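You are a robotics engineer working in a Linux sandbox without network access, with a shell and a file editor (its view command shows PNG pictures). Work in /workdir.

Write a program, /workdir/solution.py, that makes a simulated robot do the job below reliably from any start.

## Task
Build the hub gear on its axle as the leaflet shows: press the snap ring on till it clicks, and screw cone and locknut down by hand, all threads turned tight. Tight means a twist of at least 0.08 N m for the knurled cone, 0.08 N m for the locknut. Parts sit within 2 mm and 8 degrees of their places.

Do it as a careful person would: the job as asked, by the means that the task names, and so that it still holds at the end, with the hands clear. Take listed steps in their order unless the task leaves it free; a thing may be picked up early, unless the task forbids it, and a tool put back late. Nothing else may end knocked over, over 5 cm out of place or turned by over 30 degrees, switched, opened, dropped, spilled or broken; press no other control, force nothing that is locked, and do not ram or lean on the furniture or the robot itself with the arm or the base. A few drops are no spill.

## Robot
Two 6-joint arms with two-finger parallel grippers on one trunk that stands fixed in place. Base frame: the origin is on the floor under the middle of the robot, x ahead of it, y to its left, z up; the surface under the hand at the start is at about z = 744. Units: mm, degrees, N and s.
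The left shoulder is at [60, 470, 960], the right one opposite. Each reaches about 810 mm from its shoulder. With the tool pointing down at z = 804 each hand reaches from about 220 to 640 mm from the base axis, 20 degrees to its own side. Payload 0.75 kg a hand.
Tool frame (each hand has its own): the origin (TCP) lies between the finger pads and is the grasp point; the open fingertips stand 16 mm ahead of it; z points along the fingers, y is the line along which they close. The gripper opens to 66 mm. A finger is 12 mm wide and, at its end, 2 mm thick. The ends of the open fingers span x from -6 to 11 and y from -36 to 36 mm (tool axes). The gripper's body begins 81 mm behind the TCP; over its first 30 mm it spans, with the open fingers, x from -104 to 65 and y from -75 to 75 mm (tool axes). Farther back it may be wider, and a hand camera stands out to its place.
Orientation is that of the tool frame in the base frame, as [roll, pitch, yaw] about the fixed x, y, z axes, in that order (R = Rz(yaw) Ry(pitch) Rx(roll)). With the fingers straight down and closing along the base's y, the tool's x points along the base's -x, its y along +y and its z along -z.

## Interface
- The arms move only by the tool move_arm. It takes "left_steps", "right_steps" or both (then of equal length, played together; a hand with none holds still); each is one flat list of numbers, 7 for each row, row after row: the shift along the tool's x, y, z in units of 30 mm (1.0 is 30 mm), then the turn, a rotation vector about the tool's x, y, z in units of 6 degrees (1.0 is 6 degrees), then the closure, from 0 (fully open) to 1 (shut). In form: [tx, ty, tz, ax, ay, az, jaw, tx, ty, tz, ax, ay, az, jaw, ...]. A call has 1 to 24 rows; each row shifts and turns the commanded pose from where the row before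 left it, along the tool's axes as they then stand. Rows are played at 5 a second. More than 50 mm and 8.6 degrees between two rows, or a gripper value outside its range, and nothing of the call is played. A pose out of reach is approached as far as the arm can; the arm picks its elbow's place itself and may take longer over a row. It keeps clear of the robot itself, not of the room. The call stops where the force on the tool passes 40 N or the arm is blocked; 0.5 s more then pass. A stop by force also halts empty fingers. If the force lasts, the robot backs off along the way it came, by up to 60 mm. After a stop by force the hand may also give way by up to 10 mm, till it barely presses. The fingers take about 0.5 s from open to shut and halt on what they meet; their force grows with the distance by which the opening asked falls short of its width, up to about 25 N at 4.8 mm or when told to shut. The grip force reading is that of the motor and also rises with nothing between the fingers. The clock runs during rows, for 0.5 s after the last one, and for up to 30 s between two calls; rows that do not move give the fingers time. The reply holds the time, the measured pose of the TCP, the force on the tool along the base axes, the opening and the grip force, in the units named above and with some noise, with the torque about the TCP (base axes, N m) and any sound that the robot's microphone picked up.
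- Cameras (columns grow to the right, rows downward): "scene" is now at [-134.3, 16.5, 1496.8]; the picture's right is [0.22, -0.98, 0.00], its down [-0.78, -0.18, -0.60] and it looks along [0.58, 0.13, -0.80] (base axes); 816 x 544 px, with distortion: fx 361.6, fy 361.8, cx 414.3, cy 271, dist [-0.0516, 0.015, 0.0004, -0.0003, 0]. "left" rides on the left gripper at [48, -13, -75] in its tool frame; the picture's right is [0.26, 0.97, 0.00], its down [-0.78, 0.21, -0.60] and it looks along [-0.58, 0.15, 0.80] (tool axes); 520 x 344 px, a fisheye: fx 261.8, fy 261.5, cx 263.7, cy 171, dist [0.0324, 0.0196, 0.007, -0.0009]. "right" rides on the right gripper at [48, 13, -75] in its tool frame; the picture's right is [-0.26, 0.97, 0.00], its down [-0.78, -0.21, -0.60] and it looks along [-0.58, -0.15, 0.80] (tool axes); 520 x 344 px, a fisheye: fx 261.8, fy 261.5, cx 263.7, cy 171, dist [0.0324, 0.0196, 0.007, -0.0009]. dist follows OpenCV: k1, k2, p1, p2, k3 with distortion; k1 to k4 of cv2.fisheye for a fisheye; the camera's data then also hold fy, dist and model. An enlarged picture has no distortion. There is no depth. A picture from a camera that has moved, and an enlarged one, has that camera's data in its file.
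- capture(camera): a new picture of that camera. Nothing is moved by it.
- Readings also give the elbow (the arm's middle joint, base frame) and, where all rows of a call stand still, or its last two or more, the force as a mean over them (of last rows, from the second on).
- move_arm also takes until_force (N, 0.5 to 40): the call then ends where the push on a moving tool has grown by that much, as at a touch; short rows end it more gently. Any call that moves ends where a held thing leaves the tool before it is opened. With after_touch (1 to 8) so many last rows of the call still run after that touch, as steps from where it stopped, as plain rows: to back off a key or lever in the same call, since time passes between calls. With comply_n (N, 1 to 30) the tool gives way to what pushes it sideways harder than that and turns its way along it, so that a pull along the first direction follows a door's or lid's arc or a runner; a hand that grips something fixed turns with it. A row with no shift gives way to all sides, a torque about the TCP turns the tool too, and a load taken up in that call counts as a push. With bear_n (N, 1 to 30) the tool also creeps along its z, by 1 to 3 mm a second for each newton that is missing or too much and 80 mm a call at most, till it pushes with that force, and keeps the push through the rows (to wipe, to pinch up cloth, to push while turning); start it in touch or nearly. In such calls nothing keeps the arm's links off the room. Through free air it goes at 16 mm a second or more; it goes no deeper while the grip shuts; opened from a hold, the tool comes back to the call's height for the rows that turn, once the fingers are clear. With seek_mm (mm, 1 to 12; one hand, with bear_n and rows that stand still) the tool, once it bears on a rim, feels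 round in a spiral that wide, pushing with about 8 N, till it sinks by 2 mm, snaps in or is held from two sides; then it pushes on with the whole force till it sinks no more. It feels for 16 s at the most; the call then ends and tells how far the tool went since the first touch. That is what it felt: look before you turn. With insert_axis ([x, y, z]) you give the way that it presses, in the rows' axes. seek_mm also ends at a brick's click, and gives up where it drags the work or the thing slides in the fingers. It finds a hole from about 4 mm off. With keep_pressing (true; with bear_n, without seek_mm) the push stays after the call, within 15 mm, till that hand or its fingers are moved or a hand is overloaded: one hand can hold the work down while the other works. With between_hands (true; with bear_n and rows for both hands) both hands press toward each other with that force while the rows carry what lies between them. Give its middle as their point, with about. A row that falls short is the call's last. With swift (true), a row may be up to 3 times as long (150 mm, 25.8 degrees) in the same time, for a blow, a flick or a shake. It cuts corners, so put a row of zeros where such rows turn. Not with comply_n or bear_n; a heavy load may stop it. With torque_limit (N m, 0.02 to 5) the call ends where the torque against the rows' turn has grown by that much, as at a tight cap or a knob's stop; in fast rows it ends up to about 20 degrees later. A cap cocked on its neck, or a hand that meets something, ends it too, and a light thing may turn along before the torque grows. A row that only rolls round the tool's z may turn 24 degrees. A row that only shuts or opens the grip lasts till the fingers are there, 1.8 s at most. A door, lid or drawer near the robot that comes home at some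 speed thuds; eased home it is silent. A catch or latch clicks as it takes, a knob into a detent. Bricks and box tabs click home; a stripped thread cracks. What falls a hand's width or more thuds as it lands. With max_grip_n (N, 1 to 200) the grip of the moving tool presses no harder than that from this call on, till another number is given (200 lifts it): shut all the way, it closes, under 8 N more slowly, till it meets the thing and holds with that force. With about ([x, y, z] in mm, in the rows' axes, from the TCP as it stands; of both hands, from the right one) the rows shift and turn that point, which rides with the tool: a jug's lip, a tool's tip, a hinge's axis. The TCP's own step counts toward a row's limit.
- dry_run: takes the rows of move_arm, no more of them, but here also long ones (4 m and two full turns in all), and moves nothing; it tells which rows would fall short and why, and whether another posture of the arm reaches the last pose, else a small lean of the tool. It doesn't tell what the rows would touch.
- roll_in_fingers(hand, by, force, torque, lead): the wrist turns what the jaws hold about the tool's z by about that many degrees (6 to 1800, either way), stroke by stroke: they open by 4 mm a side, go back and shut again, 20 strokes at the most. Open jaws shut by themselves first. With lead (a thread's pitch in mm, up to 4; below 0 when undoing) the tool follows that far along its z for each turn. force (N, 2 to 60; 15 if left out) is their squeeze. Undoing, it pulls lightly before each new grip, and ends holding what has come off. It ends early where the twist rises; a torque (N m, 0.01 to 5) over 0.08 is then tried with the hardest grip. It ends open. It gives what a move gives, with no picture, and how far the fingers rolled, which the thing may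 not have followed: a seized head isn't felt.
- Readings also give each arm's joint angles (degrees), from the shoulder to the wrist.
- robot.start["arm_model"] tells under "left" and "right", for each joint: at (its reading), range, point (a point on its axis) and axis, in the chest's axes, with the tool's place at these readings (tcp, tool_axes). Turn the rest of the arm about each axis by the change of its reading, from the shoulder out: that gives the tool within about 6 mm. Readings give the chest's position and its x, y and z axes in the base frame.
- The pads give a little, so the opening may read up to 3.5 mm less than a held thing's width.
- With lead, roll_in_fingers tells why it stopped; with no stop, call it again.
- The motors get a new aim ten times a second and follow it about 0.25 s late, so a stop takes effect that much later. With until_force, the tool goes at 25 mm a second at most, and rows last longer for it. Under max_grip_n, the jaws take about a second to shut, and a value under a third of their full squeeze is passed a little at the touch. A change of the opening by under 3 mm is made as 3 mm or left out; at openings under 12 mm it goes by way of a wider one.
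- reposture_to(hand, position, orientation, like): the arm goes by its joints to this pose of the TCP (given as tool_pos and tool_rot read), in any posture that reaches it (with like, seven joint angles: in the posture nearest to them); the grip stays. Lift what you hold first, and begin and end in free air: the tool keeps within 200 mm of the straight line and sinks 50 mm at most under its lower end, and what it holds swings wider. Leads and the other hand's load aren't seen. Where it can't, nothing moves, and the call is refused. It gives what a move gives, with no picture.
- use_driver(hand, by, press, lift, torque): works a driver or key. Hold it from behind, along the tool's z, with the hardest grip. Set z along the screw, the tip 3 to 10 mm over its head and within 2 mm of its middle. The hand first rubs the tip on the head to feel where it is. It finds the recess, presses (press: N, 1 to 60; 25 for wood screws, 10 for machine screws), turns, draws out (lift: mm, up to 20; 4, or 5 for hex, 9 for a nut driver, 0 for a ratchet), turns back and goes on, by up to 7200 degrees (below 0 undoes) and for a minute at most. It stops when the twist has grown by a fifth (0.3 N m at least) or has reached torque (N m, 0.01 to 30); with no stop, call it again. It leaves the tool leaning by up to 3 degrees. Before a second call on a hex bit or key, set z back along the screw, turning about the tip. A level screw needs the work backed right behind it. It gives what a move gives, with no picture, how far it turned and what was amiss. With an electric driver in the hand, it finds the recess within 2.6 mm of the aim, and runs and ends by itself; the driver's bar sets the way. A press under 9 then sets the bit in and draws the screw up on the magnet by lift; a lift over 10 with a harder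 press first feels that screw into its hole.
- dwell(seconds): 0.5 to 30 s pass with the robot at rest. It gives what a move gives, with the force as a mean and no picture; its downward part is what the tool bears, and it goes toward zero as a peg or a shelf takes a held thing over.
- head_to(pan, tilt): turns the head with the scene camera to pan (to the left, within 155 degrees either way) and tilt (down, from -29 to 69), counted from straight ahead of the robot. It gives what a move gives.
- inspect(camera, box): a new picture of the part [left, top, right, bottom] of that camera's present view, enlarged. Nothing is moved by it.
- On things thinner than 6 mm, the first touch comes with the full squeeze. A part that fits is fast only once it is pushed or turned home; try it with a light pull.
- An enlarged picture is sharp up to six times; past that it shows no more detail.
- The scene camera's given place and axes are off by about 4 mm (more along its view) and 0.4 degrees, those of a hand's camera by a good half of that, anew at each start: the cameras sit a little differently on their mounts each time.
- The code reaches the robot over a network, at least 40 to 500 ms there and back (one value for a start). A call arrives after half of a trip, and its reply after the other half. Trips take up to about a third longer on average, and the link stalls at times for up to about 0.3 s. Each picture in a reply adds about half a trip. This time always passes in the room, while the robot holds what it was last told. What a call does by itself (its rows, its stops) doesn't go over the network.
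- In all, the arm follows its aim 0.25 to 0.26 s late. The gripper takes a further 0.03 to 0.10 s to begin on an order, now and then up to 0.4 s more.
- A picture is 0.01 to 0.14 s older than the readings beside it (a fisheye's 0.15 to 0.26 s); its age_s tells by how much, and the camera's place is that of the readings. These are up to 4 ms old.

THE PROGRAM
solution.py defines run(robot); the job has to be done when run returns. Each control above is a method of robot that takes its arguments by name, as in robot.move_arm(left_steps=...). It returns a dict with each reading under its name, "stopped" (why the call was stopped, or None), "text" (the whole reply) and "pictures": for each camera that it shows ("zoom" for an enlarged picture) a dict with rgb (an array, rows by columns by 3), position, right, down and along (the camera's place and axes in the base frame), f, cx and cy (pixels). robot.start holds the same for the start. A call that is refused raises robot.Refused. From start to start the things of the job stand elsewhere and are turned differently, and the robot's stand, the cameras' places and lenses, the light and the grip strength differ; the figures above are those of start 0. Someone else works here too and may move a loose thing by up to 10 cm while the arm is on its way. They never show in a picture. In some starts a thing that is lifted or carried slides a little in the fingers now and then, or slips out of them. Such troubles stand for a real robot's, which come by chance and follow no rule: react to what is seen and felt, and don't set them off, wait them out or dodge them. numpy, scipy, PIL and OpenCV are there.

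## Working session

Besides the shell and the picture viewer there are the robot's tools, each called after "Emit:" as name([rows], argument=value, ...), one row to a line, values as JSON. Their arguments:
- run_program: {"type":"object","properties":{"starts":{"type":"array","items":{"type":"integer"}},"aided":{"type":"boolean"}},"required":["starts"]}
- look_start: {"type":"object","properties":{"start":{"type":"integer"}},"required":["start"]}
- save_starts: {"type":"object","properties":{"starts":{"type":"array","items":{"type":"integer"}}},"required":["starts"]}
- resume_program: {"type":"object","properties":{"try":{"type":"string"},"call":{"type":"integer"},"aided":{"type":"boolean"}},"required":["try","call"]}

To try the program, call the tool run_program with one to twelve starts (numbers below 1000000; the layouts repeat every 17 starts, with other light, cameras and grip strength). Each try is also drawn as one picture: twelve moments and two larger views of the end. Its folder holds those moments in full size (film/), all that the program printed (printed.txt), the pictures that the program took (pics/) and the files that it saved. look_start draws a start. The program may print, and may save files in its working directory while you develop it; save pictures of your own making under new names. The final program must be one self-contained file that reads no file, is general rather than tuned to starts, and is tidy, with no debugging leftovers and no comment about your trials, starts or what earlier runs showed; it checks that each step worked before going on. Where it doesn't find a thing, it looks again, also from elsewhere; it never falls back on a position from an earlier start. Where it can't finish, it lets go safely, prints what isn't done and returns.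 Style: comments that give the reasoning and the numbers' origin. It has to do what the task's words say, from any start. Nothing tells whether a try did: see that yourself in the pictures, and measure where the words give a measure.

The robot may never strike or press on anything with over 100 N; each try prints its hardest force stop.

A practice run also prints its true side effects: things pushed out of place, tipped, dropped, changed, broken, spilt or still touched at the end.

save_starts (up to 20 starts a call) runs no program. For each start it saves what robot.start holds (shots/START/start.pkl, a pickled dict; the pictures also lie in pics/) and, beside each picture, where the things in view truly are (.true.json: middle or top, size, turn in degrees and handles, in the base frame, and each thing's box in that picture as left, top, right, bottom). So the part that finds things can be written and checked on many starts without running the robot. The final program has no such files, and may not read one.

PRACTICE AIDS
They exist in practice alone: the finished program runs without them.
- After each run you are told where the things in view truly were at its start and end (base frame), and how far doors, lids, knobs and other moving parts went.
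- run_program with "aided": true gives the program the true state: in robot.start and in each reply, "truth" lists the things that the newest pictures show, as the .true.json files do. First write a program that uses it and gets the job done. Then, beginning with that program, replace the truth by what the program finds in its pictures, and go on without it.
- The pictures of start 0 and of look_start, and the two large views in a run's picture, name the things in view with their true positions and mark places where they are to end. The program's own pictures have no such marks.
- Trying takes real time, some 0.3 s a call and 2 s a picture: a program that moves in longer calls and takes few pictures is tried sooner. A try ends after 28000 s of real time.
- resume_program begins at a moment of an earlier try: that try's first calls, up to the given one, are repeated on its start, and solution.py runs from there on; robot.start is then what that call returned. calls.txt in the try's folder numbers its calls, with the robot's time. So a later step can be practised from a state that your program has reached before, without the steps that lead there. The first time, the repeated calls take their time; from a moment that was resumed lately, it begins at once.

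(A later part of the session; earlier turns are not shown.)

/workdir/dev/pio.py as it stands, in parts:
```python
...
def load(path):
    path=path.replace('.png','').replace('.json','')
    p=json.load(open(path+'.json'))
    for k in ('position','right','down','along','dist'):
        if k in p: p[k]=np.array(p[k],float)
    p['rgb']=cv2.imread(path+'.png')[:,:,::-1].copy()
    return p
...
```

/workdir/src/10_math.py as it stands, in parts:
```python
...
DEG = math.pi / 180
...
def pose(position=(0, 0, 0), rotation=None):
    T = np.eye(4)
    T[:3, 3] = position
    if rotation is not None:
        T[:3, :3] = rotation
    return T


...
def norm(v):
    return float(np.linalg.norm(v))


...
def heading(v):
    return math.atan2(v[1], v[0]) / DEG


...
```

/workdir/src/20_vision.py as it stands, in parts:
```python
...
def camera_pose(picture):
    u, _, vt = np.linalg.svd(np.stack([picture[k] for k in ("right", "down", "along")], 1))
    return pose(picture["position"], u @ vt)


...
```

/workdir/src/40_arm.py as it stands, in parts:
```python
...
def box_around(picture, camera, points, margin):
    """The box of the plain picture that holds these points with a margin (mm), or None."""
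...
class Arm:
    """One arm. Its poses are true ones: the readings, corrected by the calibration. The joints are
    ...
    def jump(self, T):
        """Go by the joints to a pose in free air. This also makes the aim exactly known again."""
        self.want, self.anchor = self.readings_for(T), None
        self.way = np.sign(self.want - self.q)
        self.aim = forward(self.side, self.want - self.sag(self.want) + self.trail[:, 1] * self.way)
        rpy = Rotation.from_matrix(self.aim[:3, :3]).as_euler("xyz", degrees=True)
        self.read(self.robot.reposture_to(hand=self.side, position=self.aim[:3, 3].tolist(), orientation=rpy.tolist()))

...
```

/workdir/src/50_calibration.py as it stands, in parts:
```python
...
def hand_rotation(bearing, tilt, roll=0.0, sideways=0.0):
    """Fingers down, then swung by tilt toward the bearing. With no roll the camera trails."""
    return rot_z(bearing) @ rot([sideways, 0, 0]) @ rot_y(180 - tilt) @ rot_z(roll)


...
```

```bash
cd /workdir; cat src/50_calibration.py dev/dbg.py dev/build.py dev/core.py dev/x3.py dev/x1.py
```

```text
# ---------------------------------------------------------------------------------------------
# Calibration. The hands lie degrees from where they are read. Views of the axle stand from several
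# postures give each arm's joint offsets; a view of its own fingers gives the camera's mount.
# ---------------------------------------------------------------------------------------------

TABLE = 744.0
# The spreads that the robot's description gives for offsets, flex and camera mount.
ERROR_SPREAD = np.array([2, 2, 2, 4, 3, 5, 0.5, 0.5, 0.4, 2.5, 2.5, 2.5, 0.3, 0.3, 0.3])


def hand_rotation(bearing, tilt, roll=0.0, sideways=0.0):
    """Fingers down, then swung by tilt toward the bearing. With no roll the camera trails."""
    return rot_z(bearing) @ rot([sideways, 0, 0]) @ rot_y(180 - tilt) @ rot_z(roll)


def viewpoint(arm, R, point, distance):
    """The tool pose from which the camera sees a point between the fingertips, so far away."""
    eye = arm.mount()[:3, 3]
    return pose(point - R @ (eye + distance * unit(PADS - eye)), R)


def room(q):
    """Degrees left to the nearest joint limit. The elbow stays bent, so that it can still correct,
    and the wrist stays off its singular straight pose."""
    if q is None:
        return -1.0
    return float(min(q[1] + 100, 67 - q[1], q[2] - 22, 170 - q[2], 165 - abs(q[3]), q[4] - 15, 120 - q[4],
                     168 - abs(q[5])))


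class Calibration:
    """Both arms' errors and the axle's pose, fitted to all that the hand cameras have seen."""

    def __init__(self, arms, axle):
        self.arms, self.axle, self.first_guess = arms, axle, axle
        self.stands, self.fingers = [], []

    def solve(self):
        middle = pose([0, 0, 50])

        def split(x):
            return {arm: x[15 * k:15 * k + 15] for k, arm in enumerate(self.arms)}, pose(x[30:33], rot_z(x[33]))

        def misfit(x):
            errors, axle = split(x)
            parts = [e / ERROR_SPREAD for e in errors.values()]
            parts.append(pose_step(axle, self.first_guess)[[0, 1, 2, 5]] / [6, 6, 1, 1])
            for arm, q, seen in self.stands:
                T = arm.true_pose(q, errors[arm]) @ arm.mount(errors[arm]) @ seen
                parts.append(pose_step(T @ middle, axle @ middle) / [0.25, 0.25, 0.25, 0.12, 0.12, 0.12])
            for arm, seen in self.fingers:
                T = arm.mount(errors[arm]) @ seen
                parts.append(pose_step(T @ pose(PADS), pose(PADS)) / [0.25, 0.25, 0.25, 0.5, 0.5, 0.5])
            return np.concatenate(parts)

        start = np.concatenate([arm.errors for arm in self.arms] + [self.axle[:3, 3], [yaw_of(self.axle)]])
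        result = least_squares(misfit, start, loss="soft_l1", f_scale=2.0, max_nfev=25)
        errors, self.axle = split(result.x)
        for arm in self.arms:
            arm.errors = errors[arm]
        self.left = misfit(result.x)[34:]  #dbg

    def see_fingers(self, arm):
        shape = fingers_shape(arm.width)
        view = arm.look(apply(arm.tool, [[3, -38, 16], [3, 38, 16], [0, -38, -12], [0, 38, -12]]), 8)
        guesses = [shifted(arm.tool, depth * view.camera[:3, 2]) for depth in (-6, -4, -2, 0, 2, 4, 6)]
        _, T = slide(view, shape, guesses, 8, shrink=3)
        fit = refine([(view, ())], shape, T, spread(3, 0.3, 0.3), arm.tool, reaches=(10, 8, 5, 3, 2, 2))
        show('fingers', view, [(shape, fit.T)], f'{fit.share:.2f}')  #dbg
        print('   fingers', arm.side, round(fit.share, 2), pose_step(inverse(arm.tool) @ fit.T @ pose(PADS), pose(PADS)))  #dbg
        if fit.share > 0.55:
            self.fingers.append((arm, inverse(view.camera) @ fit.T))
        return fit.share > 0.55

    def see_stand(self, arm):
        known = sum(a is arm for a, _, _ in self.stands)
        doubt = (40, 20, 12)[min(known, 2)]
        corners = [[x, y, 0] for x, y in rectangle(32, 32)] + [[0, 0, AXLE_TOP]]
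        view = arm.look(apply(self.axle, corners), doubt * 0.7)
        if view is None:
            return False
        hiders = [(fingers_shape(arm.width), arm.tool, 2.0)]
        eye, middle = view.camera[:3, 3], apply(self.axle, [0, 0, 20])
        line = unit(middle - eye)
        guesses = [turned(shifted(self.axle, depth * line), angle * line, eye)
                   for depth in ((-14, -7, 0, 7, 14) if known < 2 else (-5, 0, 5))
                   for angle in ((-9, -6, -3, 0, 3, 6, 9) if known < 2 else (-2, 0, 2))]
        _, T = slide(view, AXLE, guesses, doubt, tags=[PLATE], shrink=3)
        T = refine([(view, hiders)], AXLE, T, spread(20, 4, 4), tags=[PLATE], reaches=(10, 8, 6, 4, 3)).T
        fit = refine([(view, hiders)], AXLE, T, spread(20, 4, 4), reaches=(8, 6, 4, 3, 2, 2))
        show('stand', view, [(AXLE, fit.T, hiders)], f'{fit.share:.2f}')  #dbg
        print('   stand', arm.side, round(fit.share, 2), fit.count, pose_step(fit.T, self.axle), arm.q)  #dbg
        good = fit.share > 0.45 and fit.count > 100
        if good:
            self.stands.append((arm, view.q, inverse(view.camera) @ fit.T))
        return good

    def viewpoints(self, arm):
        """Postures that differ much in all three wrist joints, since these carry the largest errors."""
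        point = apply(self.axle, [0, 0, 55])
        bearing = heading(point - SHOULDERS[arm.side])
        for tilt, roll, sideways in ((10, 0, 0), (0, 60, 0), (22, 35, 20), (30, 0, 0), (22, -35, -20), (0, -60, 0),
                                     (-8, 0, 0), (15, -30, 20), (15, 30, -20)):
            for more in range(0, 50, 5):
                T = viewpoint(arm, hand_rotation(bearing, tilt + more, roll, sideways), point, 230 + more)
                T[2, 3] = max(T[2, 3], TABLE + AXLE_TOP + 50)
                if room(joints(arm.side, T)) > 3:
                    yield T
                    break


import pickle, os, time
np.set_printoptions(suppress=True,linewidth=200,precision=2)
LOG=[]
def overlay(view,items,scale=1,gain=1.0):
    im=np.clip(view.rgb[:,:,::-1]*gain,0,255).astype(np.uint8).copy()
    if scale!=1: im=cv2.resize(im,None,fx=scale,fy=scale,interpolation=cv2.INTER_CUBIC)
    cols=[(0,255,0),(255,0,255),(0,255,255),(0,0,255),(255,255,0)]
    for i,it in enumerate(items):
        shape,T=it[:2]; others=it[2] if len(it)>2 else ()
        p,t,_=view.visible(shape,T,others)
        for u,v in view.project(p):
            if abs(u)<5000 and abs(v)<5000: cv2.circle(im,(int(round(((u+.5)*scale-.5)*16)),int(round(((v+.5)*scale-.5)*16))),12,cols[i%5],-1,cv2.LINE_AA,4)
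    return im
def grid(ims,cols,w=None):
    if w: ims=[cv2.resize(i,(w,int(w*i.shape[0]/i.shape[1])),interpolation=cv2.INTER_AREA if w<i.shape[1] else cv2.INTER_CUBIC) for i in ims]
    H=max(i.shape[0] for i in ims); W=max(i.shape[1] for i in ims)
    ims=[cv2.copyMakeBorder(i,0,H-i.shape[0],0,W-i.shape[1],0) for i in ims]
    while len(ims)%cols: ims.append(ims[0]*0)
    return np.vstack([np.hstack(ims[i:i+cols]) for i in range(0,len(ims),cols)])
def label(im,s,y=14):
    cv2.putText(im,s,(3,y),0,0.45,(0,0,0),3); cv2.putText(im,s,(3,y),0,0.45,(0,255,255),1); return im
_N=[0]
def show(name,view,items=(),text=''):
    if view is None or not os.path.exists('pics') and 'runs' not in os.getcwd(): return
    os.makedirs('dbg',exist_ok=True); _N[0]+=1
    cv2.imwrite('dbg/%03d_%s.jpg'%(_N[0],name.replace(' ','-')),label(overlay(view,items,gain=1.15),text,30),[1,88])
    return _N[0]
import glob,sys
final='final' in sys.argv
out=''
for f in sorted(glob.glob('/workdir/src/[0-9]*.py')):
    for l in open(f):
        if final and l.rstrip().endswith('#dbg'): continue
        out+=l
extra=[a for a in sys.argv[1:] if a.endswith('.py')]
if not final: out+='\n\n'+open('/workdir/dev/dbg.py').read()
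for e in extra: out+='\n\n'+open(e).read()
open('/workdir/solution.py','w').write(out.rstrip()+'\n')
compile(out,'solution.py','exec'); print(len(out.splitlines()),'lines')
import glob,os
for _f in sorted(glob.glob('/workdir/src/[0-9]*.py'))+['/workdir/dev/dbg.py']:
    exec(compile(open(_f).read(),_f,'exec'))
PARK={'left':pose([330,400,1011],hand_rotation(0,0)),'right':pose([330,-400,1011],hand_rotation(0,0))}
def travel(arm,goal,**k):
    q=arm.readings_for(goal); n=int(max(np.abs(q-arm.q).max()/5, norm(goal[:3,3]-arm.tool[:3,3])/35))+1
    return arm.go([arm.want+(q-arm.want)*(i+1)/n for i in range(n)],**k)
def run(robot):
    arms=[Arm(robot,s) for s in ('left','right')]
    for a in arms: a.jump(PARK[a.side])
    A=np.array([383,0,744.]); M=[]
    for a in arms:
        b=heading(A-SHOULDERS[a.side])
        for r,t,roll,h in ((400,0,0,70),(480,0,40,140),(570,0,-60,150),(590,0,0,70),(640,20,0,70),(700,35,0,70)):
            P=SHOULDERS[a.side]+polar(r,b+(25 if a.side=='left' else -25)*(h<100)*(r<600)); P[2]=TABLE+h+30
            T=pose(P,hand_rotation(b,t,roll))
            travel(a,shifted(T,[0,0,110-h/2])); a.go(a.line(shifted(T,[0,0,15]),a.true_pose(a.want)))
            ms=[]
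            for z in (12,9,6,3,0,-3,-6,-3,-6,-9,-12):
                up=z==-3 and len(ms)>6
                m=a.nudge(shifted(T,[0,0,z]),PADS,gain=(0,0,0) if up else (.6,.6,.3)); ms.append([m@polar(1,b),m@polar(1,b+90),m[2]])
            print(a.side,r,t,roll,h,a.q,a.way); print(np.array(ms).T.round(1)); M.append(ms)
            a.go(a.line(shifted(T,[0,0,110-h/2]),a.true_pose(a.want)))
        print(a.trail.T)
        travel(a,PARK[a.side])
    print(np.sqrt((np.array(M)**2).mean(0)).T)
    pickle.dump(LOG,open('log.pkl','wb'))
PARK={'left':pose([330,400,1011],hand_rotation(0,0)),'right':pose([330,-400,1011],hand_rotation(0,0))}
def travel(arm,goal,**k):
    q=arm.readings_for(goal); n=int(max(np.abs(q-arm.q).max()/5, norm(goal[:3,3]-arm.tool[:3,3])/35))+1
    return arm.play([arm.q+(q-arm.q)*(i+1)/n for i in range(n)],**k)
def calibrate(robot,axle):
    arms=[Arm(robot,s) for s in ('left','right')]
    for a in arms: a.jump(PARK[a.side])
    cal=Calibration(arms,pose([*axle,TABLE]))
    for a in arms:
        for k,T in enumerate(cal.viewpoints(a)):
            if k==7: break
            travel(a,T,rest=4)
            if k in (0,3): cal.see_fingers(a)
            cal.see_stand(a); cal.solve()
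        print(a.side,a.errors,cal.axle[:3,3],yaw_of(cal.axle)); print(cal.left.reshape(-1,6))
        travel(a,PARK[a.side])
    return arms,cal
def run(robot):
    c=[t for t in robot.start['truth'] if t['name']=='planet carrier'][0]['centre']
    t0=time.time()
    arms,cal=calibrate(robot,[c[0]+23,c[1]-118])
    print('time',time.time()-t0)
    # precision of descents
    rng=np.random.default_rng(0)
    for a in arms:
        A=cal.axle[:3,3]; b=heading(A-SHOULDERS[a.side])
        for rep in range(3):
            P=SHOULDERS[a.side]+polar((480,540,600)[rep],b); P[2]=TABLE+170
            T=pose(P,hand_rotation(b,(0,10,20)[rep],30*rep))
            travel(a,shifted(T,[0,0,40])); 
            for z in (10,6,3,0,-3,-6,-9,-12,-12,-12,0,0,-4,-8):
                G=shifted(T,[0,0,z]); a.play(a.line(G,step=10)); print(a.side,rep,z,pose_step(a.tool@pose(PADS),G@pose(PADS)),a.q-a.readings_for(G),a.way)
        print(a.trail.T)
        travel(a,PARK[a.side])
    # gripper survey
    L,R=arms; views=[]
    if A[1]>0:
      P=np.array([400,0,1000.])
      for roll,op in ((0,66),(45,66),(90,66),(135,66),(-45,66),(-90,66),(0,6),(90,6),(-90,6)):
        travel(L,pose(P+[0,60,0],hand_rotation(-60,0,roll-60)),opening=op,rest=5)
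        travel(R,viewpoint(R,hand_rotation(60,60),P+[0,60,50],330),rest=4)
        L.play([],rest=1)
        for pts,m in (([[0,0,16],[0,0,-130]],95),([[0,0,16],[0,0,-50]],45)):
            v=R.look(apply(L.tool,pts),m); views.append((v.rgb.astype(np.uint8),v.f,v.centre,v.camera,L.tool,L.width))
    pickle.dump((LOG,views),open('log.pkl','wb'))
```

View /workdir/start0/pics/000_scene.png

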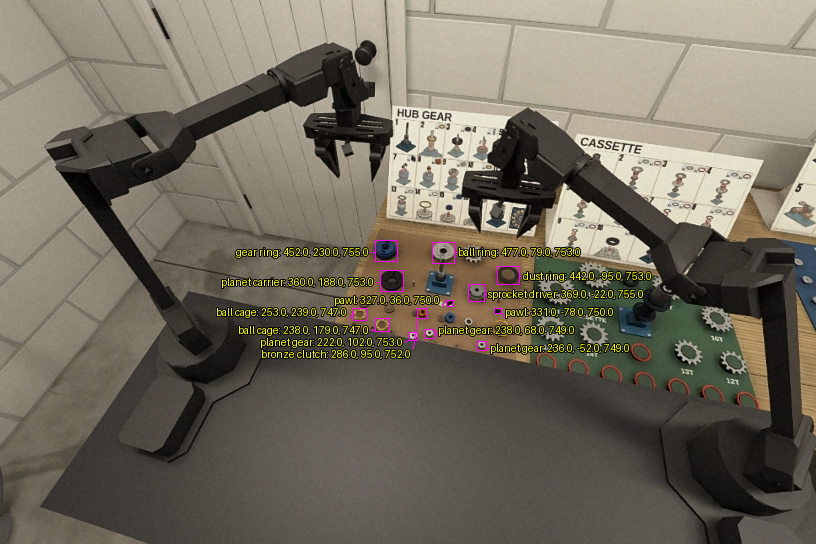

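```bash
cd /workdir; ls shots/0 shots/0/pics runs/007_start0 runs/007_start0/pics | head -120; python3 -c "
import json
d=json.load(open('shots/0/pics/000_scene.true.json'))
print(type(d))
for t in (d if isinstance(d,list) else d.get('things',d)): print(t)
"
```

```text
runs/007_start0:
calls.txt
film
film.png
log.pkl
pics
printed.txt
solution.py

runs/007_start0/pics:
000_left.json
000_left.png
000_right.json
000_right.png
000_scene.json
000_scene.png
006_zoom.json
006_zoom.png
011_zoom.json
011_zoom.png
016_zoom.json
016_zoom.png
021_zoom.json
021_zoom.png
026_zoom.json
026_zoom.png
031_zoom.json
031_zoom.png
036_zoom.json
036_zoom.png
041_zoom.json
041_zoom.png
046_zoom.json
046_zoom.png
051_zoom.json
051_zoom.png
056_zoom.json
056_zoom.png
061_zoom.json
061_zoom.png
066_zoom.json
066_zoom.png
071_zoom.json
071_zoom.png
076_zoom.json
076_zoom.png
081_zoom.json
081_zoom.png
086_zoom.json
086_zoom.png
091_zoom.json
091_zoom.png
096_zoom.json
096_zoom.png
101_zoom.json
101_zoom.png
106_zoom.json
106_zoom.png
110_zoom.json
110_zoom.png
115_zoom.json
115_zoom.png
120_zoom.json
120_zoom.png
125_zoom.json
125_zoom.png
129_zoom.json
129_zoom.png
134_zoom.json
134_zoom.png
139_zoom.json
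139_zoom.png
143_zoom.json
143_zoom.png
148_zoom.json
148_zoom.png
152_zoom.json
152_zoom.png
157_zoom.json
157_zoom.png
162_zoom.json
162_zoom.png
167_zoom.json
167_zoom.png
172_zoom.json
172_zoom.png
176_zoom.json
176_zoom.png
181_zoom.json
181_zoom.png
185_zoom.json
185_zoom.png
190_zoom.json
190_zoom.png
194_zoom.json
194_zoom.png
199_zoom.json
199_zoom.png
203_zoom.json
203_zoom.png
207_zoom.json
207_zoom.png
212_zoom.json
212_zoom.png
216_zoom.json
216_zoom.png
221_zoom.json
221_zoom.png
225_zoom.json
225_zoom.png
229_zoom.json
229_zoom.png

shots/0:
pics
start.pkl

shots/0/pics:
000_left.json
000_left.png
<class 'dict'>
{'name': 'ball cage', 'centre': [253.0, 239.0, 747.0], 'size': [31.0, 31.0, 6.0], 'yaw': -91.0, 'tilt': 0, 'foot_top_z': [744.0, 750.0], 'box': [353, 308, 366, 320]}
{'name': 'ball cage', 'centre': [238.0, 179.0, 747.0], 'size': [31.0, 31.0, 6.0], 'yaw': -112.0, 'tilt': 0, 'foot_top_z': [744.0, 750.0], 'box': [375, 318, 389, 331]}
{'name': 'planet carrier', 'centre': [360.0, 188.0, 753.0], 'size': [58.0, 58.0, 10.0], 'yaw': -90.0, 'tilt': 0, 'foot_top_z': [748.0, 758.0], 'box': [380, 270, 403, 291]}
{'name': 'planet pin', 'centre': [277.0, -48.0, 754.0], 'size': [6.0, 6.0, 20.0], 'yaw': -105.0, 'tilt': 0, 'foot_top_z': [744.0, 764.0]}
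{'name': 'planet gear', 'centre': [222.0, 102.0, 753.0], 'size': [16.0, 16.0, 10.0], 'yaw': -90.0, 'tilt': 0, 'foot_top_z': [748.0, 758.0], 'box': [409, 332, 417, 340]}
{'name': 'planet pin', 'centre': [360.0, -78.0, 754.0], 'size': [6.0, 6.0, 20.0], 'yaw': -37.0, 'tilt': 0, 'foot_top_z': [744.0, 764.0]}
{'name': 'planet gear', 'centre': [238.0, 68.0, 749.0], 'size': [16.0, 16.0, 10.0], 'yaw': -84.0, 'tilt': 0, 'foot_top_z': [744.0, 754.0], 'box': [425, 329, 434, 338]}
{'name': 'planet pin', 'centre': [361.0, 133.0, 754.0], 'size': [6.0, 6.0, 20.0], 'yaw': 157.0, 'tilt': 0, 'foot_top_z': [744.0, 764.0]}
{'name': 'planet gear', 'centre': [236.0, -52.0, 749.0], 'size': [16.0, 16.0, 10.0], 'yaw': -104.0, 'tilt': 0, 'foot_top_z': [744.0, 754.0], 'box': [477, 341, 486, 350]}
{'name': 'gear ring', 'centre': [452.0, 230.0, 755.0], 'size': [57.0, 58.0, 22.0], 'yaw': -98.0, 'tilt': 0, 'foot_top_z': [744.0, 766.0], 'box': [375, 240, 397, 261]}
{'name': 'pawl', 'centre': [327.0, 36.0, 750.0], 'size': [15.0, 7.0, 13.0], 'yaw': 143.0, 'tilt': 0, 'foot_top_z': [744.0, 757.0], 'box': [446, 300, 453, 306]}
{'name': 'pawl', 'centre': [331.0, -78.0, 750.0], 'size': [15.0, 7.0, 13.0], 'yaw': -73.0, 'tilt': 0, 'foot_top_z': [744.0, 757.0], 'box': [494, 308, 501, 313]}
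{'name': 'bronze clutch', 'centre': [286.0, 95.0, 752.0], 'size': [22.0, 22.0, 12.0], 'yaw': -105.0, 'tilt': 12, 'foot_top_z': [743.0, 761.0], 'box': [417, 308, 427, 318]}
{'name': 'ball ring', 'centre': [477.0, 79.0, 753.0], 'size': [58.0, 58.0, 18.0], 'yaw': -89.0, 'tilt': 0, 'foot_top_z': [744.0, 762.0], 'box': [432, 242, 454, 263]}
{'name': 'sprocket driver', 'centre': [369.0, -22.0, 755.0], 'size': [41.0, 42.0, 22.0], 'yaw': -86.0, 'tilt': 0, 'foot_top_z': [744.0, 766.0], 'box': [468, 284, 484, 301]}
{'name': 'dust ring', 'centre': [442.0, -95.0, 753.0], 'size': [54.0, 54.0, 3.0], 'yaw': -90.0, 'tilt': 0, 'foot_top_z': [752.0, 755.0], 'box': [497, 266, 519, 284]}
```

```bash
cd /workdir; for r in runs/008_start0 runs/008_start1 runs/008_start3 runs/008_start4 runs/006_start1; do echo $r; ls $r/pics | tr '\n' ' '; echo; done; sed -n 1,80p runs/008_start0/solution.py | tail -60; python3 -c "
import pickle,sys
sys.path.insert(0,'dev')
L=pickle.load(open('runs/007_start0/log.pkl','rb'))
for i,e in enumerate(L):
    if isinstance(e,dict) and 'A' in e: print(i,e.get('name'),e['A'])
"
```

```text
runs/008_start0
000_left.json 000_left.png 000_right.json 000_right.png 000_scene.json 000_scene.png 006_zoom.json 006_zoom.png 008_zoom.json 008_zoom.png 011_zoom.json 011_zoom.png 013_zoom.json 013_zoom.png 018_zoom.json 018_zoom.png 020_zoom.json 020_zoom.png 023_zoom.json 023_zoom.png 025_zoom.json 025_zoom.png 029_scene.json 029_scene.png 032_zoom.json 032_zoom.png 033_zoom.json 033_zoom.png 037_zoom.json 037_zoom.png 038_zoom.json 038_zoom.png 
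runs/008_start1
000_left.json 000_left.png 000_right.json 000_right.png 000_scene.json 000_scene.png 006_zoom.json 006_zoom.png 008_zoom.json 008_zoom.png 011_zoom.json 011_zoom.png 013_zoom.json 013_zoom.png 018_zoom.json 018_zoom.png 020_zoom.json 020_zoom.png 023_zoom.json 023_zoom.png 025_zoom.json 025_zoom.png 
runs/008_start3
000_left.json 000_left.png 000_right.json 000_right.png 000_scene.json 000_scene.png 006_zoom.json 006_zoom.png 008_zoom.json 008_zoom.png 010_zoom.json 010_zoom.png 013_zoom.json 013_zoom.png 017_zoom.json 017_zoom.png 020_zoom.json 020_zoom.png 022_zoom.json 022_zoom.png 024_zoom.json 024_zoom.png 
runs/008_start4
000_left.json 000_left.png 000_right.json 000_right.png 000_scene.json 000_scene.png 006_zoom.json 006_zoom.png 008_zoom.json 008_zoom.png 010_zoom.json 010_zoom.png 013_zoom.json 013_zoom.png 018_zoom.json 018_zoom.png 020_zoom.json 020_zoom.png 022_zoom.json 022_zoom.png 025_zoom.json 025_zoom.png 
runs/006_start1
000_left.json 000_left.png 000_right.json 000_right.png 000_scene.json 000_scene.png 007_zoom.json 007_zoom.png 012_zoom.json 012_zoom.png 017_zoom.json 017_zoom.png 022_zoom.json 022_zoom.png 027_zoom.json 027_zoom.png 031_zoom.json 031_zoom.png 037_zoom.json 037_zoom.png 042_zoom.json 042_zoom.png 048_zoom.json 048_zoom.png 053_zoom.json 053_zoom.png 058_zoom.json 058_zoom.png 064_zoom.json 064_zoom.png 068_zoom.json 068_zoom.png 073_zoom.json 073_zoom.png 080_zoom.json 080_zoom.png 085_zoom.json 085_zoom.png 090_zoom.json 090_zoom.png 094_zoom.json 094_zoom.png 099_zoom.json 099_zoom.png 104_zoom.json 104_zoom.png 109_zoom.json 109_zoom.png 115_zoom.json 115_zoom.png 119_zoom.json 119_zoom.png 124_zoom.json 124_zoom.png 129_zoom.json 129_zoom.png 133_zoom.json 133_zoom.png 138_zoom.json 138_zoom.png 143_zoom.json 143_zoom.png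 
import sys, os; sys.path.insert(0,'/workdir/dev')
import numpy as np, cv2, time, pickle
from kin import *
PARK={'left':[330,400,1011],'right':[330,-400,1011]}
def run(robot):
    log=[]
    for h in PARK: robot.reposture_to(hand=h,position=PARK[h],orientation=[180,0,180])
    for h,y in (('left',330),('right',-300)):
        r=robot.reposture_to(hand=h,position=[420,y,1050],orientation=list(R2rpy(toolR(0,45))))
        for j in (0,0.35,0.7,0):
            r=robot.move_arm(**{h+'_steps':[0,0,0,0,0,0,j]*5})
            z=robot.inspect(camera=h,box=[110,60,420,300])
            log.append(dict(h=h,name='own',r=r,pic=z['pictures']['zoom']))
        robot.reposture_to(hand=h,position=PARK[h],orientation=[180,0,180])
    if robot.start['left_tool_pos'][1]>250:
      h='left'; r=robot.head_to(pan=0,tilt=25); sc=robot.capture(camera='scene')['pictures']['scene']
      p=np.array([300,0,1290.]); v=p-sc['position']; v/=np.linalg.norm(v)
      zt=np.array([0,-1.,0]); zt-=v*(v@zt); zt/=np.linalg.norm(zt)
      for k in (0,1):
        R=np.stack([np.cross(v,zt),v,zt],1)
        if R[2,0]>0: R=R@Rz(180)
        R=R@Rz(90*k)
        r=robot.reposture_to(hand=h,position=list(p),orientation=list(R2rpy(R))); r=robot.dwell(seconds=1)
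        pp,RR=pose_of(r,h)
        for c,half in ((-10,38),(-60,110)):
            z=robot.inspect(camera='scene',box=box_for(sc,pp+RR[:,2]*c,half))
            log.append(dict(h=h,name='scene',r=r,pic=z['pictures']['zoom']))
    pickle.dump((robot.start,log),open('log.pkl','wb'))
```

```bash
cd /workdir; python3 -c "
import pickle,sys
sys.path.insert(0,'dev')
L=pickle.load(open('runs/007_start0/log.pkl','rb'))
print(type(L),len(L))
L=L[1] if isinstance(L,tuple) else L
for i,e in enumerate(L):
    if isinstance(e,dict) and 'A' in e: print(i,e.get('name'),e['A'])
"; for r in runs/00[2-6]_start*; do echo $r; ls $r/pics | grep png | tr '\n' ' '; echo; done; cat dev/mont.py
```

```text
<class 'tuple'> 2
0 cage [253. 239. 747.]
1 cage [253. 239. 747.]
2 carrier [360. 188. 753.]
3 carrier [360. 188. 753.]
4 carrier [360. 188. 753.]
5 pin [361. 133. 754.]
6 pin [361. 133. 754.]
7 pin [361. 133. 754.]
8 planet [238.  68. 749.]
9 planet [238.  68. 749.]
10 gear ring [452. 230. 755.]
11 gear ring [452. 230. 755.]
12 gear ring [452. 230. 755.]
13 pawl [327.  36. 750.]
14 pawl [327.  36. 750.]
15 pawl [327.  36. 750.]
16 clutch [286.  95. 752.]
17 clutch [286.  95. 752.]
18 clutch [286.  95. 752.]
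19 ball ring [477.  79. 753.]
20 ball ring [477.  79. 753.]
21 ball ring [477.  79. 753.]
22 cone [290.  30. 748.]
23 cone [290.  30. 748.]
24 cone [290.  30. 748.]
25 planet [222. 102. 753.]
26 planet [222. 102. 753.]
27 sun [383.  70. 795.]
28 sun [383.  70. 795.]
29 sun [383.  70. 795.]
30 top [383.  70. 855.]
31 top [383.  70. 855.]
32 top [383.  70. 855.]
33 driver [369. -22. 755.]
34 driver [369. -22. 755.]
35 driver [369. -22. 755.]
36 dust [442. -95. 753.]
37 dust [442. -95. 753.]
38 dust [442. -95. 753.]
39 sprocket [488.   0. 755.]
40 sprocket [488.   0. 755.]
41 sprocket [488.   0. 755.]
42 snap [285. -90. 755.]
43 snap [285. -90. 755.]
44 snap [285. -90. 755.]
45 nut [285. -15. 752.]
46 nut [285. -15. 752.]
47 nut [285. -15. 752.]
runs/002_start0
000_left.png 000_right.png 000_scene.png 003_scene.png 004_zoom.png 005_zoom.png 006_zoom.png 007_zoom.png 008_zoom.png 009_zoom.png 010_zoom.png 011_zoom.png 012_zoom.png 013_zoom.png 
runs/003_start0
000_left.png 000_right.png 000_scene.png 
runs/004_start0
000_left.png 000_right.png 000_scene.png 003_left.png 061_left.png 062_zoom.png 065_left.png 066_zoom.png 067_scene.png 
runs/005_start0
000_left.png 000_right.png 000_scene.png 003_right.png 004_zoom.png 005_zoom.png 008_zoom.png 009_zoom.png 
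runs/006_start0
000_left.png 000_right.png 000_scene.png 007_zoom.png 012_zoom.png 017_zoom.png 021_zoom.png 026_zoom.png 031_zoom.png 036_zoom.png 041_zoom.png 045_zoom.png 050_zoom.png 055_zoom.png 060_zoom.png 065_zoom.png 069_zoom.png 075_zoom.png 080_zoom.png 085_zoom.png 090_zoom.png 095_zoom.png 099_zoom.png 104_zoom.png 109_zoom.png 114_zoom.png 118_zoom.png 123_zoom.png 128_zoom.png 133_zoom.png 137_zoom.png 
runs/006_start1
000_left.png 000_right.png 000_scene.png 007_zoom.png 012_zoom.png 017_zoom.png 022_zoom.png 027_zoom.png 031_zoom.png 037_zoom.png 042_zoom.png 048_zoom.png 053_zoom.png 058_zoom.png 064_zoom.png 068_zoom.png 073_zoom.png 080_zoom.png 085_zoom.png 090_zoom.png 094_zoom.png 099_zoom.png 104_zoom.png 109_zoom.png 115_zoom.png 119_zoom.png 124_zoom.png 129_zoom.png 133_zoom.png 138_zoom.png 143_zoom.png 
runs/006_start3
000_left.png 000_right.png 000_scene.png 007_zoom.png 012_zoom.png 017_zoom.png 021_zoom.png 026_zoom.png 031_zoom.png 036_zoom.png 040_zoom.png 045_zoom.png 050_zoom.png 056_zoom.png 061_zoom.png 066_zoom.png 070_zoom.png 075_zoom.png 080_zoom.png 084_zoom.png 089_zoom.png 094_zoom.png 099_zoom.png 103_zoom.png 108_zoom.png 113_zoom.png 118_zoom.png 
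import sys,cv2,numpy as np
# usage: mont.py out cols width files...
out,cols,w=sys.argv[1],int(sys.argv[2]),int(sys.argv[3])
ims=[]
for f in sys.argv[4:]:
    im=cv2.imread(f)
    if im is None: continue
    h=int(round(w*im.shape[0]/im.shape[1])); im=cv2.resize(im,(w,h),interpolation=cv2.INTER_AREA if w<im.shape[1] else cv2.INTER_CUBIC)
    cv2.putText(im,f.split('/')[-1][:-4],(3,14),0,0.45,(0,0,0),3); cv2.putText(im,f.split('/')[-1][:-4],(3,14),0,0.45,(0,255,255),1); ims.append(im)
H=max(i.shape[0] for i in ims)
ims=[cv2.copyMakeBorder(i,0,H-i.shape[0],0,0,0) for i in ims]
while len(ims)%cols: ims.append(ims[0]*0)
cv2.imwrite(out,np.vstack([np.hstack(ims[i:i+cols]) for i in range(0,len(ims),cols)]))
```

```bash
cd /workdir; python3 dev/mont.py m0.png 3 560 runs/002_start0/pics/00[4-9]_zoom.png runs/002_start0/pics/01[0-2]_zoom.png
```

```text
(no output)
```

View /workdir/m0.png

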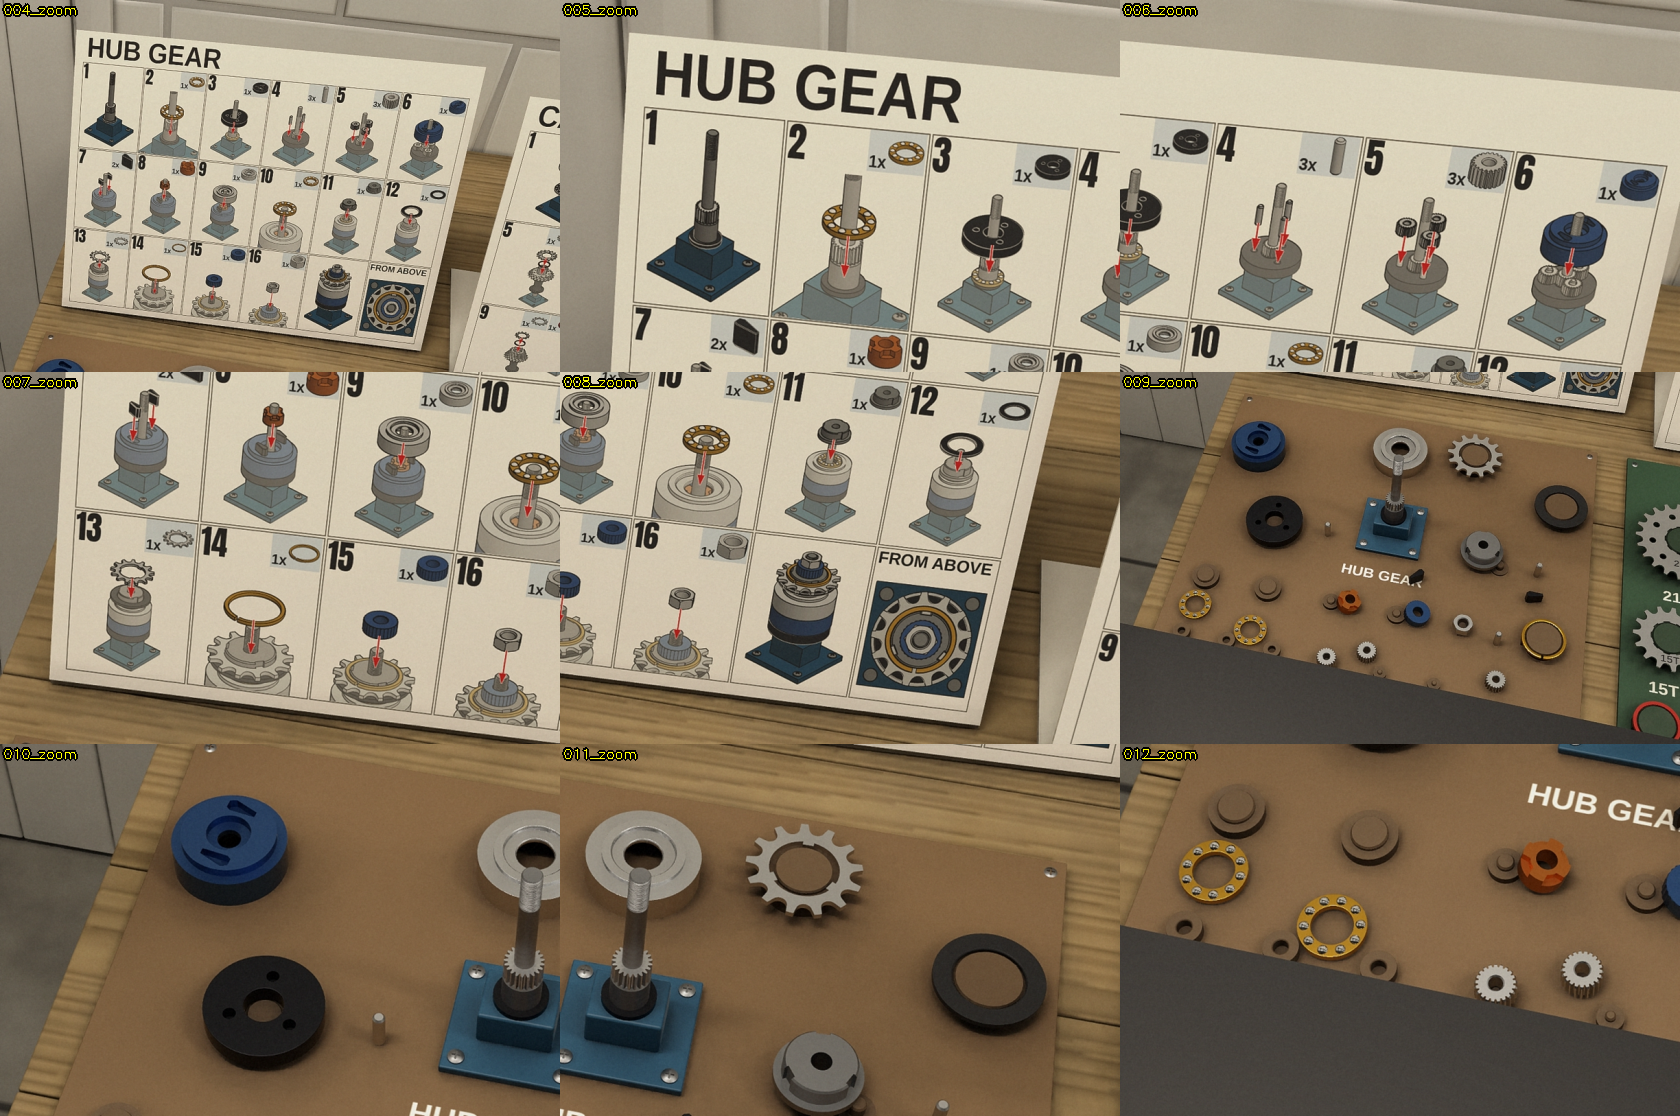

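```bash
cd /workdir; cat > dev/x4.py <<'E'
PARK={'left':pose([300,430,1011],hand_rotation(0,0)),'right':pose([300,-430,1011],hand_rotation(0,0))}
def run(robot):
    arms=[Arm(robot,s) for s in ('left','right')]
    for a in arms: a.jump(PARK[a.side])
    sc=robot.start['pictures']['scene']
    way=np.array([430,-30,744.])-sc['position']
    r=robot.head_to(pan=heading(way),tilt=math.atan2(-way[2],norm(way[:2]))/DEG)
    sc=r['pictures'].get('scene') or robot.capture(camera='scene')['pictures']['scene']
    cam=camera_pose(sc); pics=[]
    box=box_around(sc,cam,[[x,y,744] for x in (180,700) for y in (-340,290)],5); print(box)
    pics.append(robot.inspect(camera='scene',box=box)['pictures']['zoom'])
    l,t,rr,b=box
    for cx in np.linspace(l+68,rr-68,3):
        for cy in np.linspace(t+45,b-45,2):
            pics.append(robot.inspect(camera='scene',box=[int(cx-68),int(cy-45),int(cx+68),int(cy+45)])['pictures']['zoom'])
    print([p['f'] for p in pics])
    pickle.dump((sc,pics),open('log.pkl','wb'))
E
python3 dev/build.py dev/x4.py
```

```text
942 lines
```

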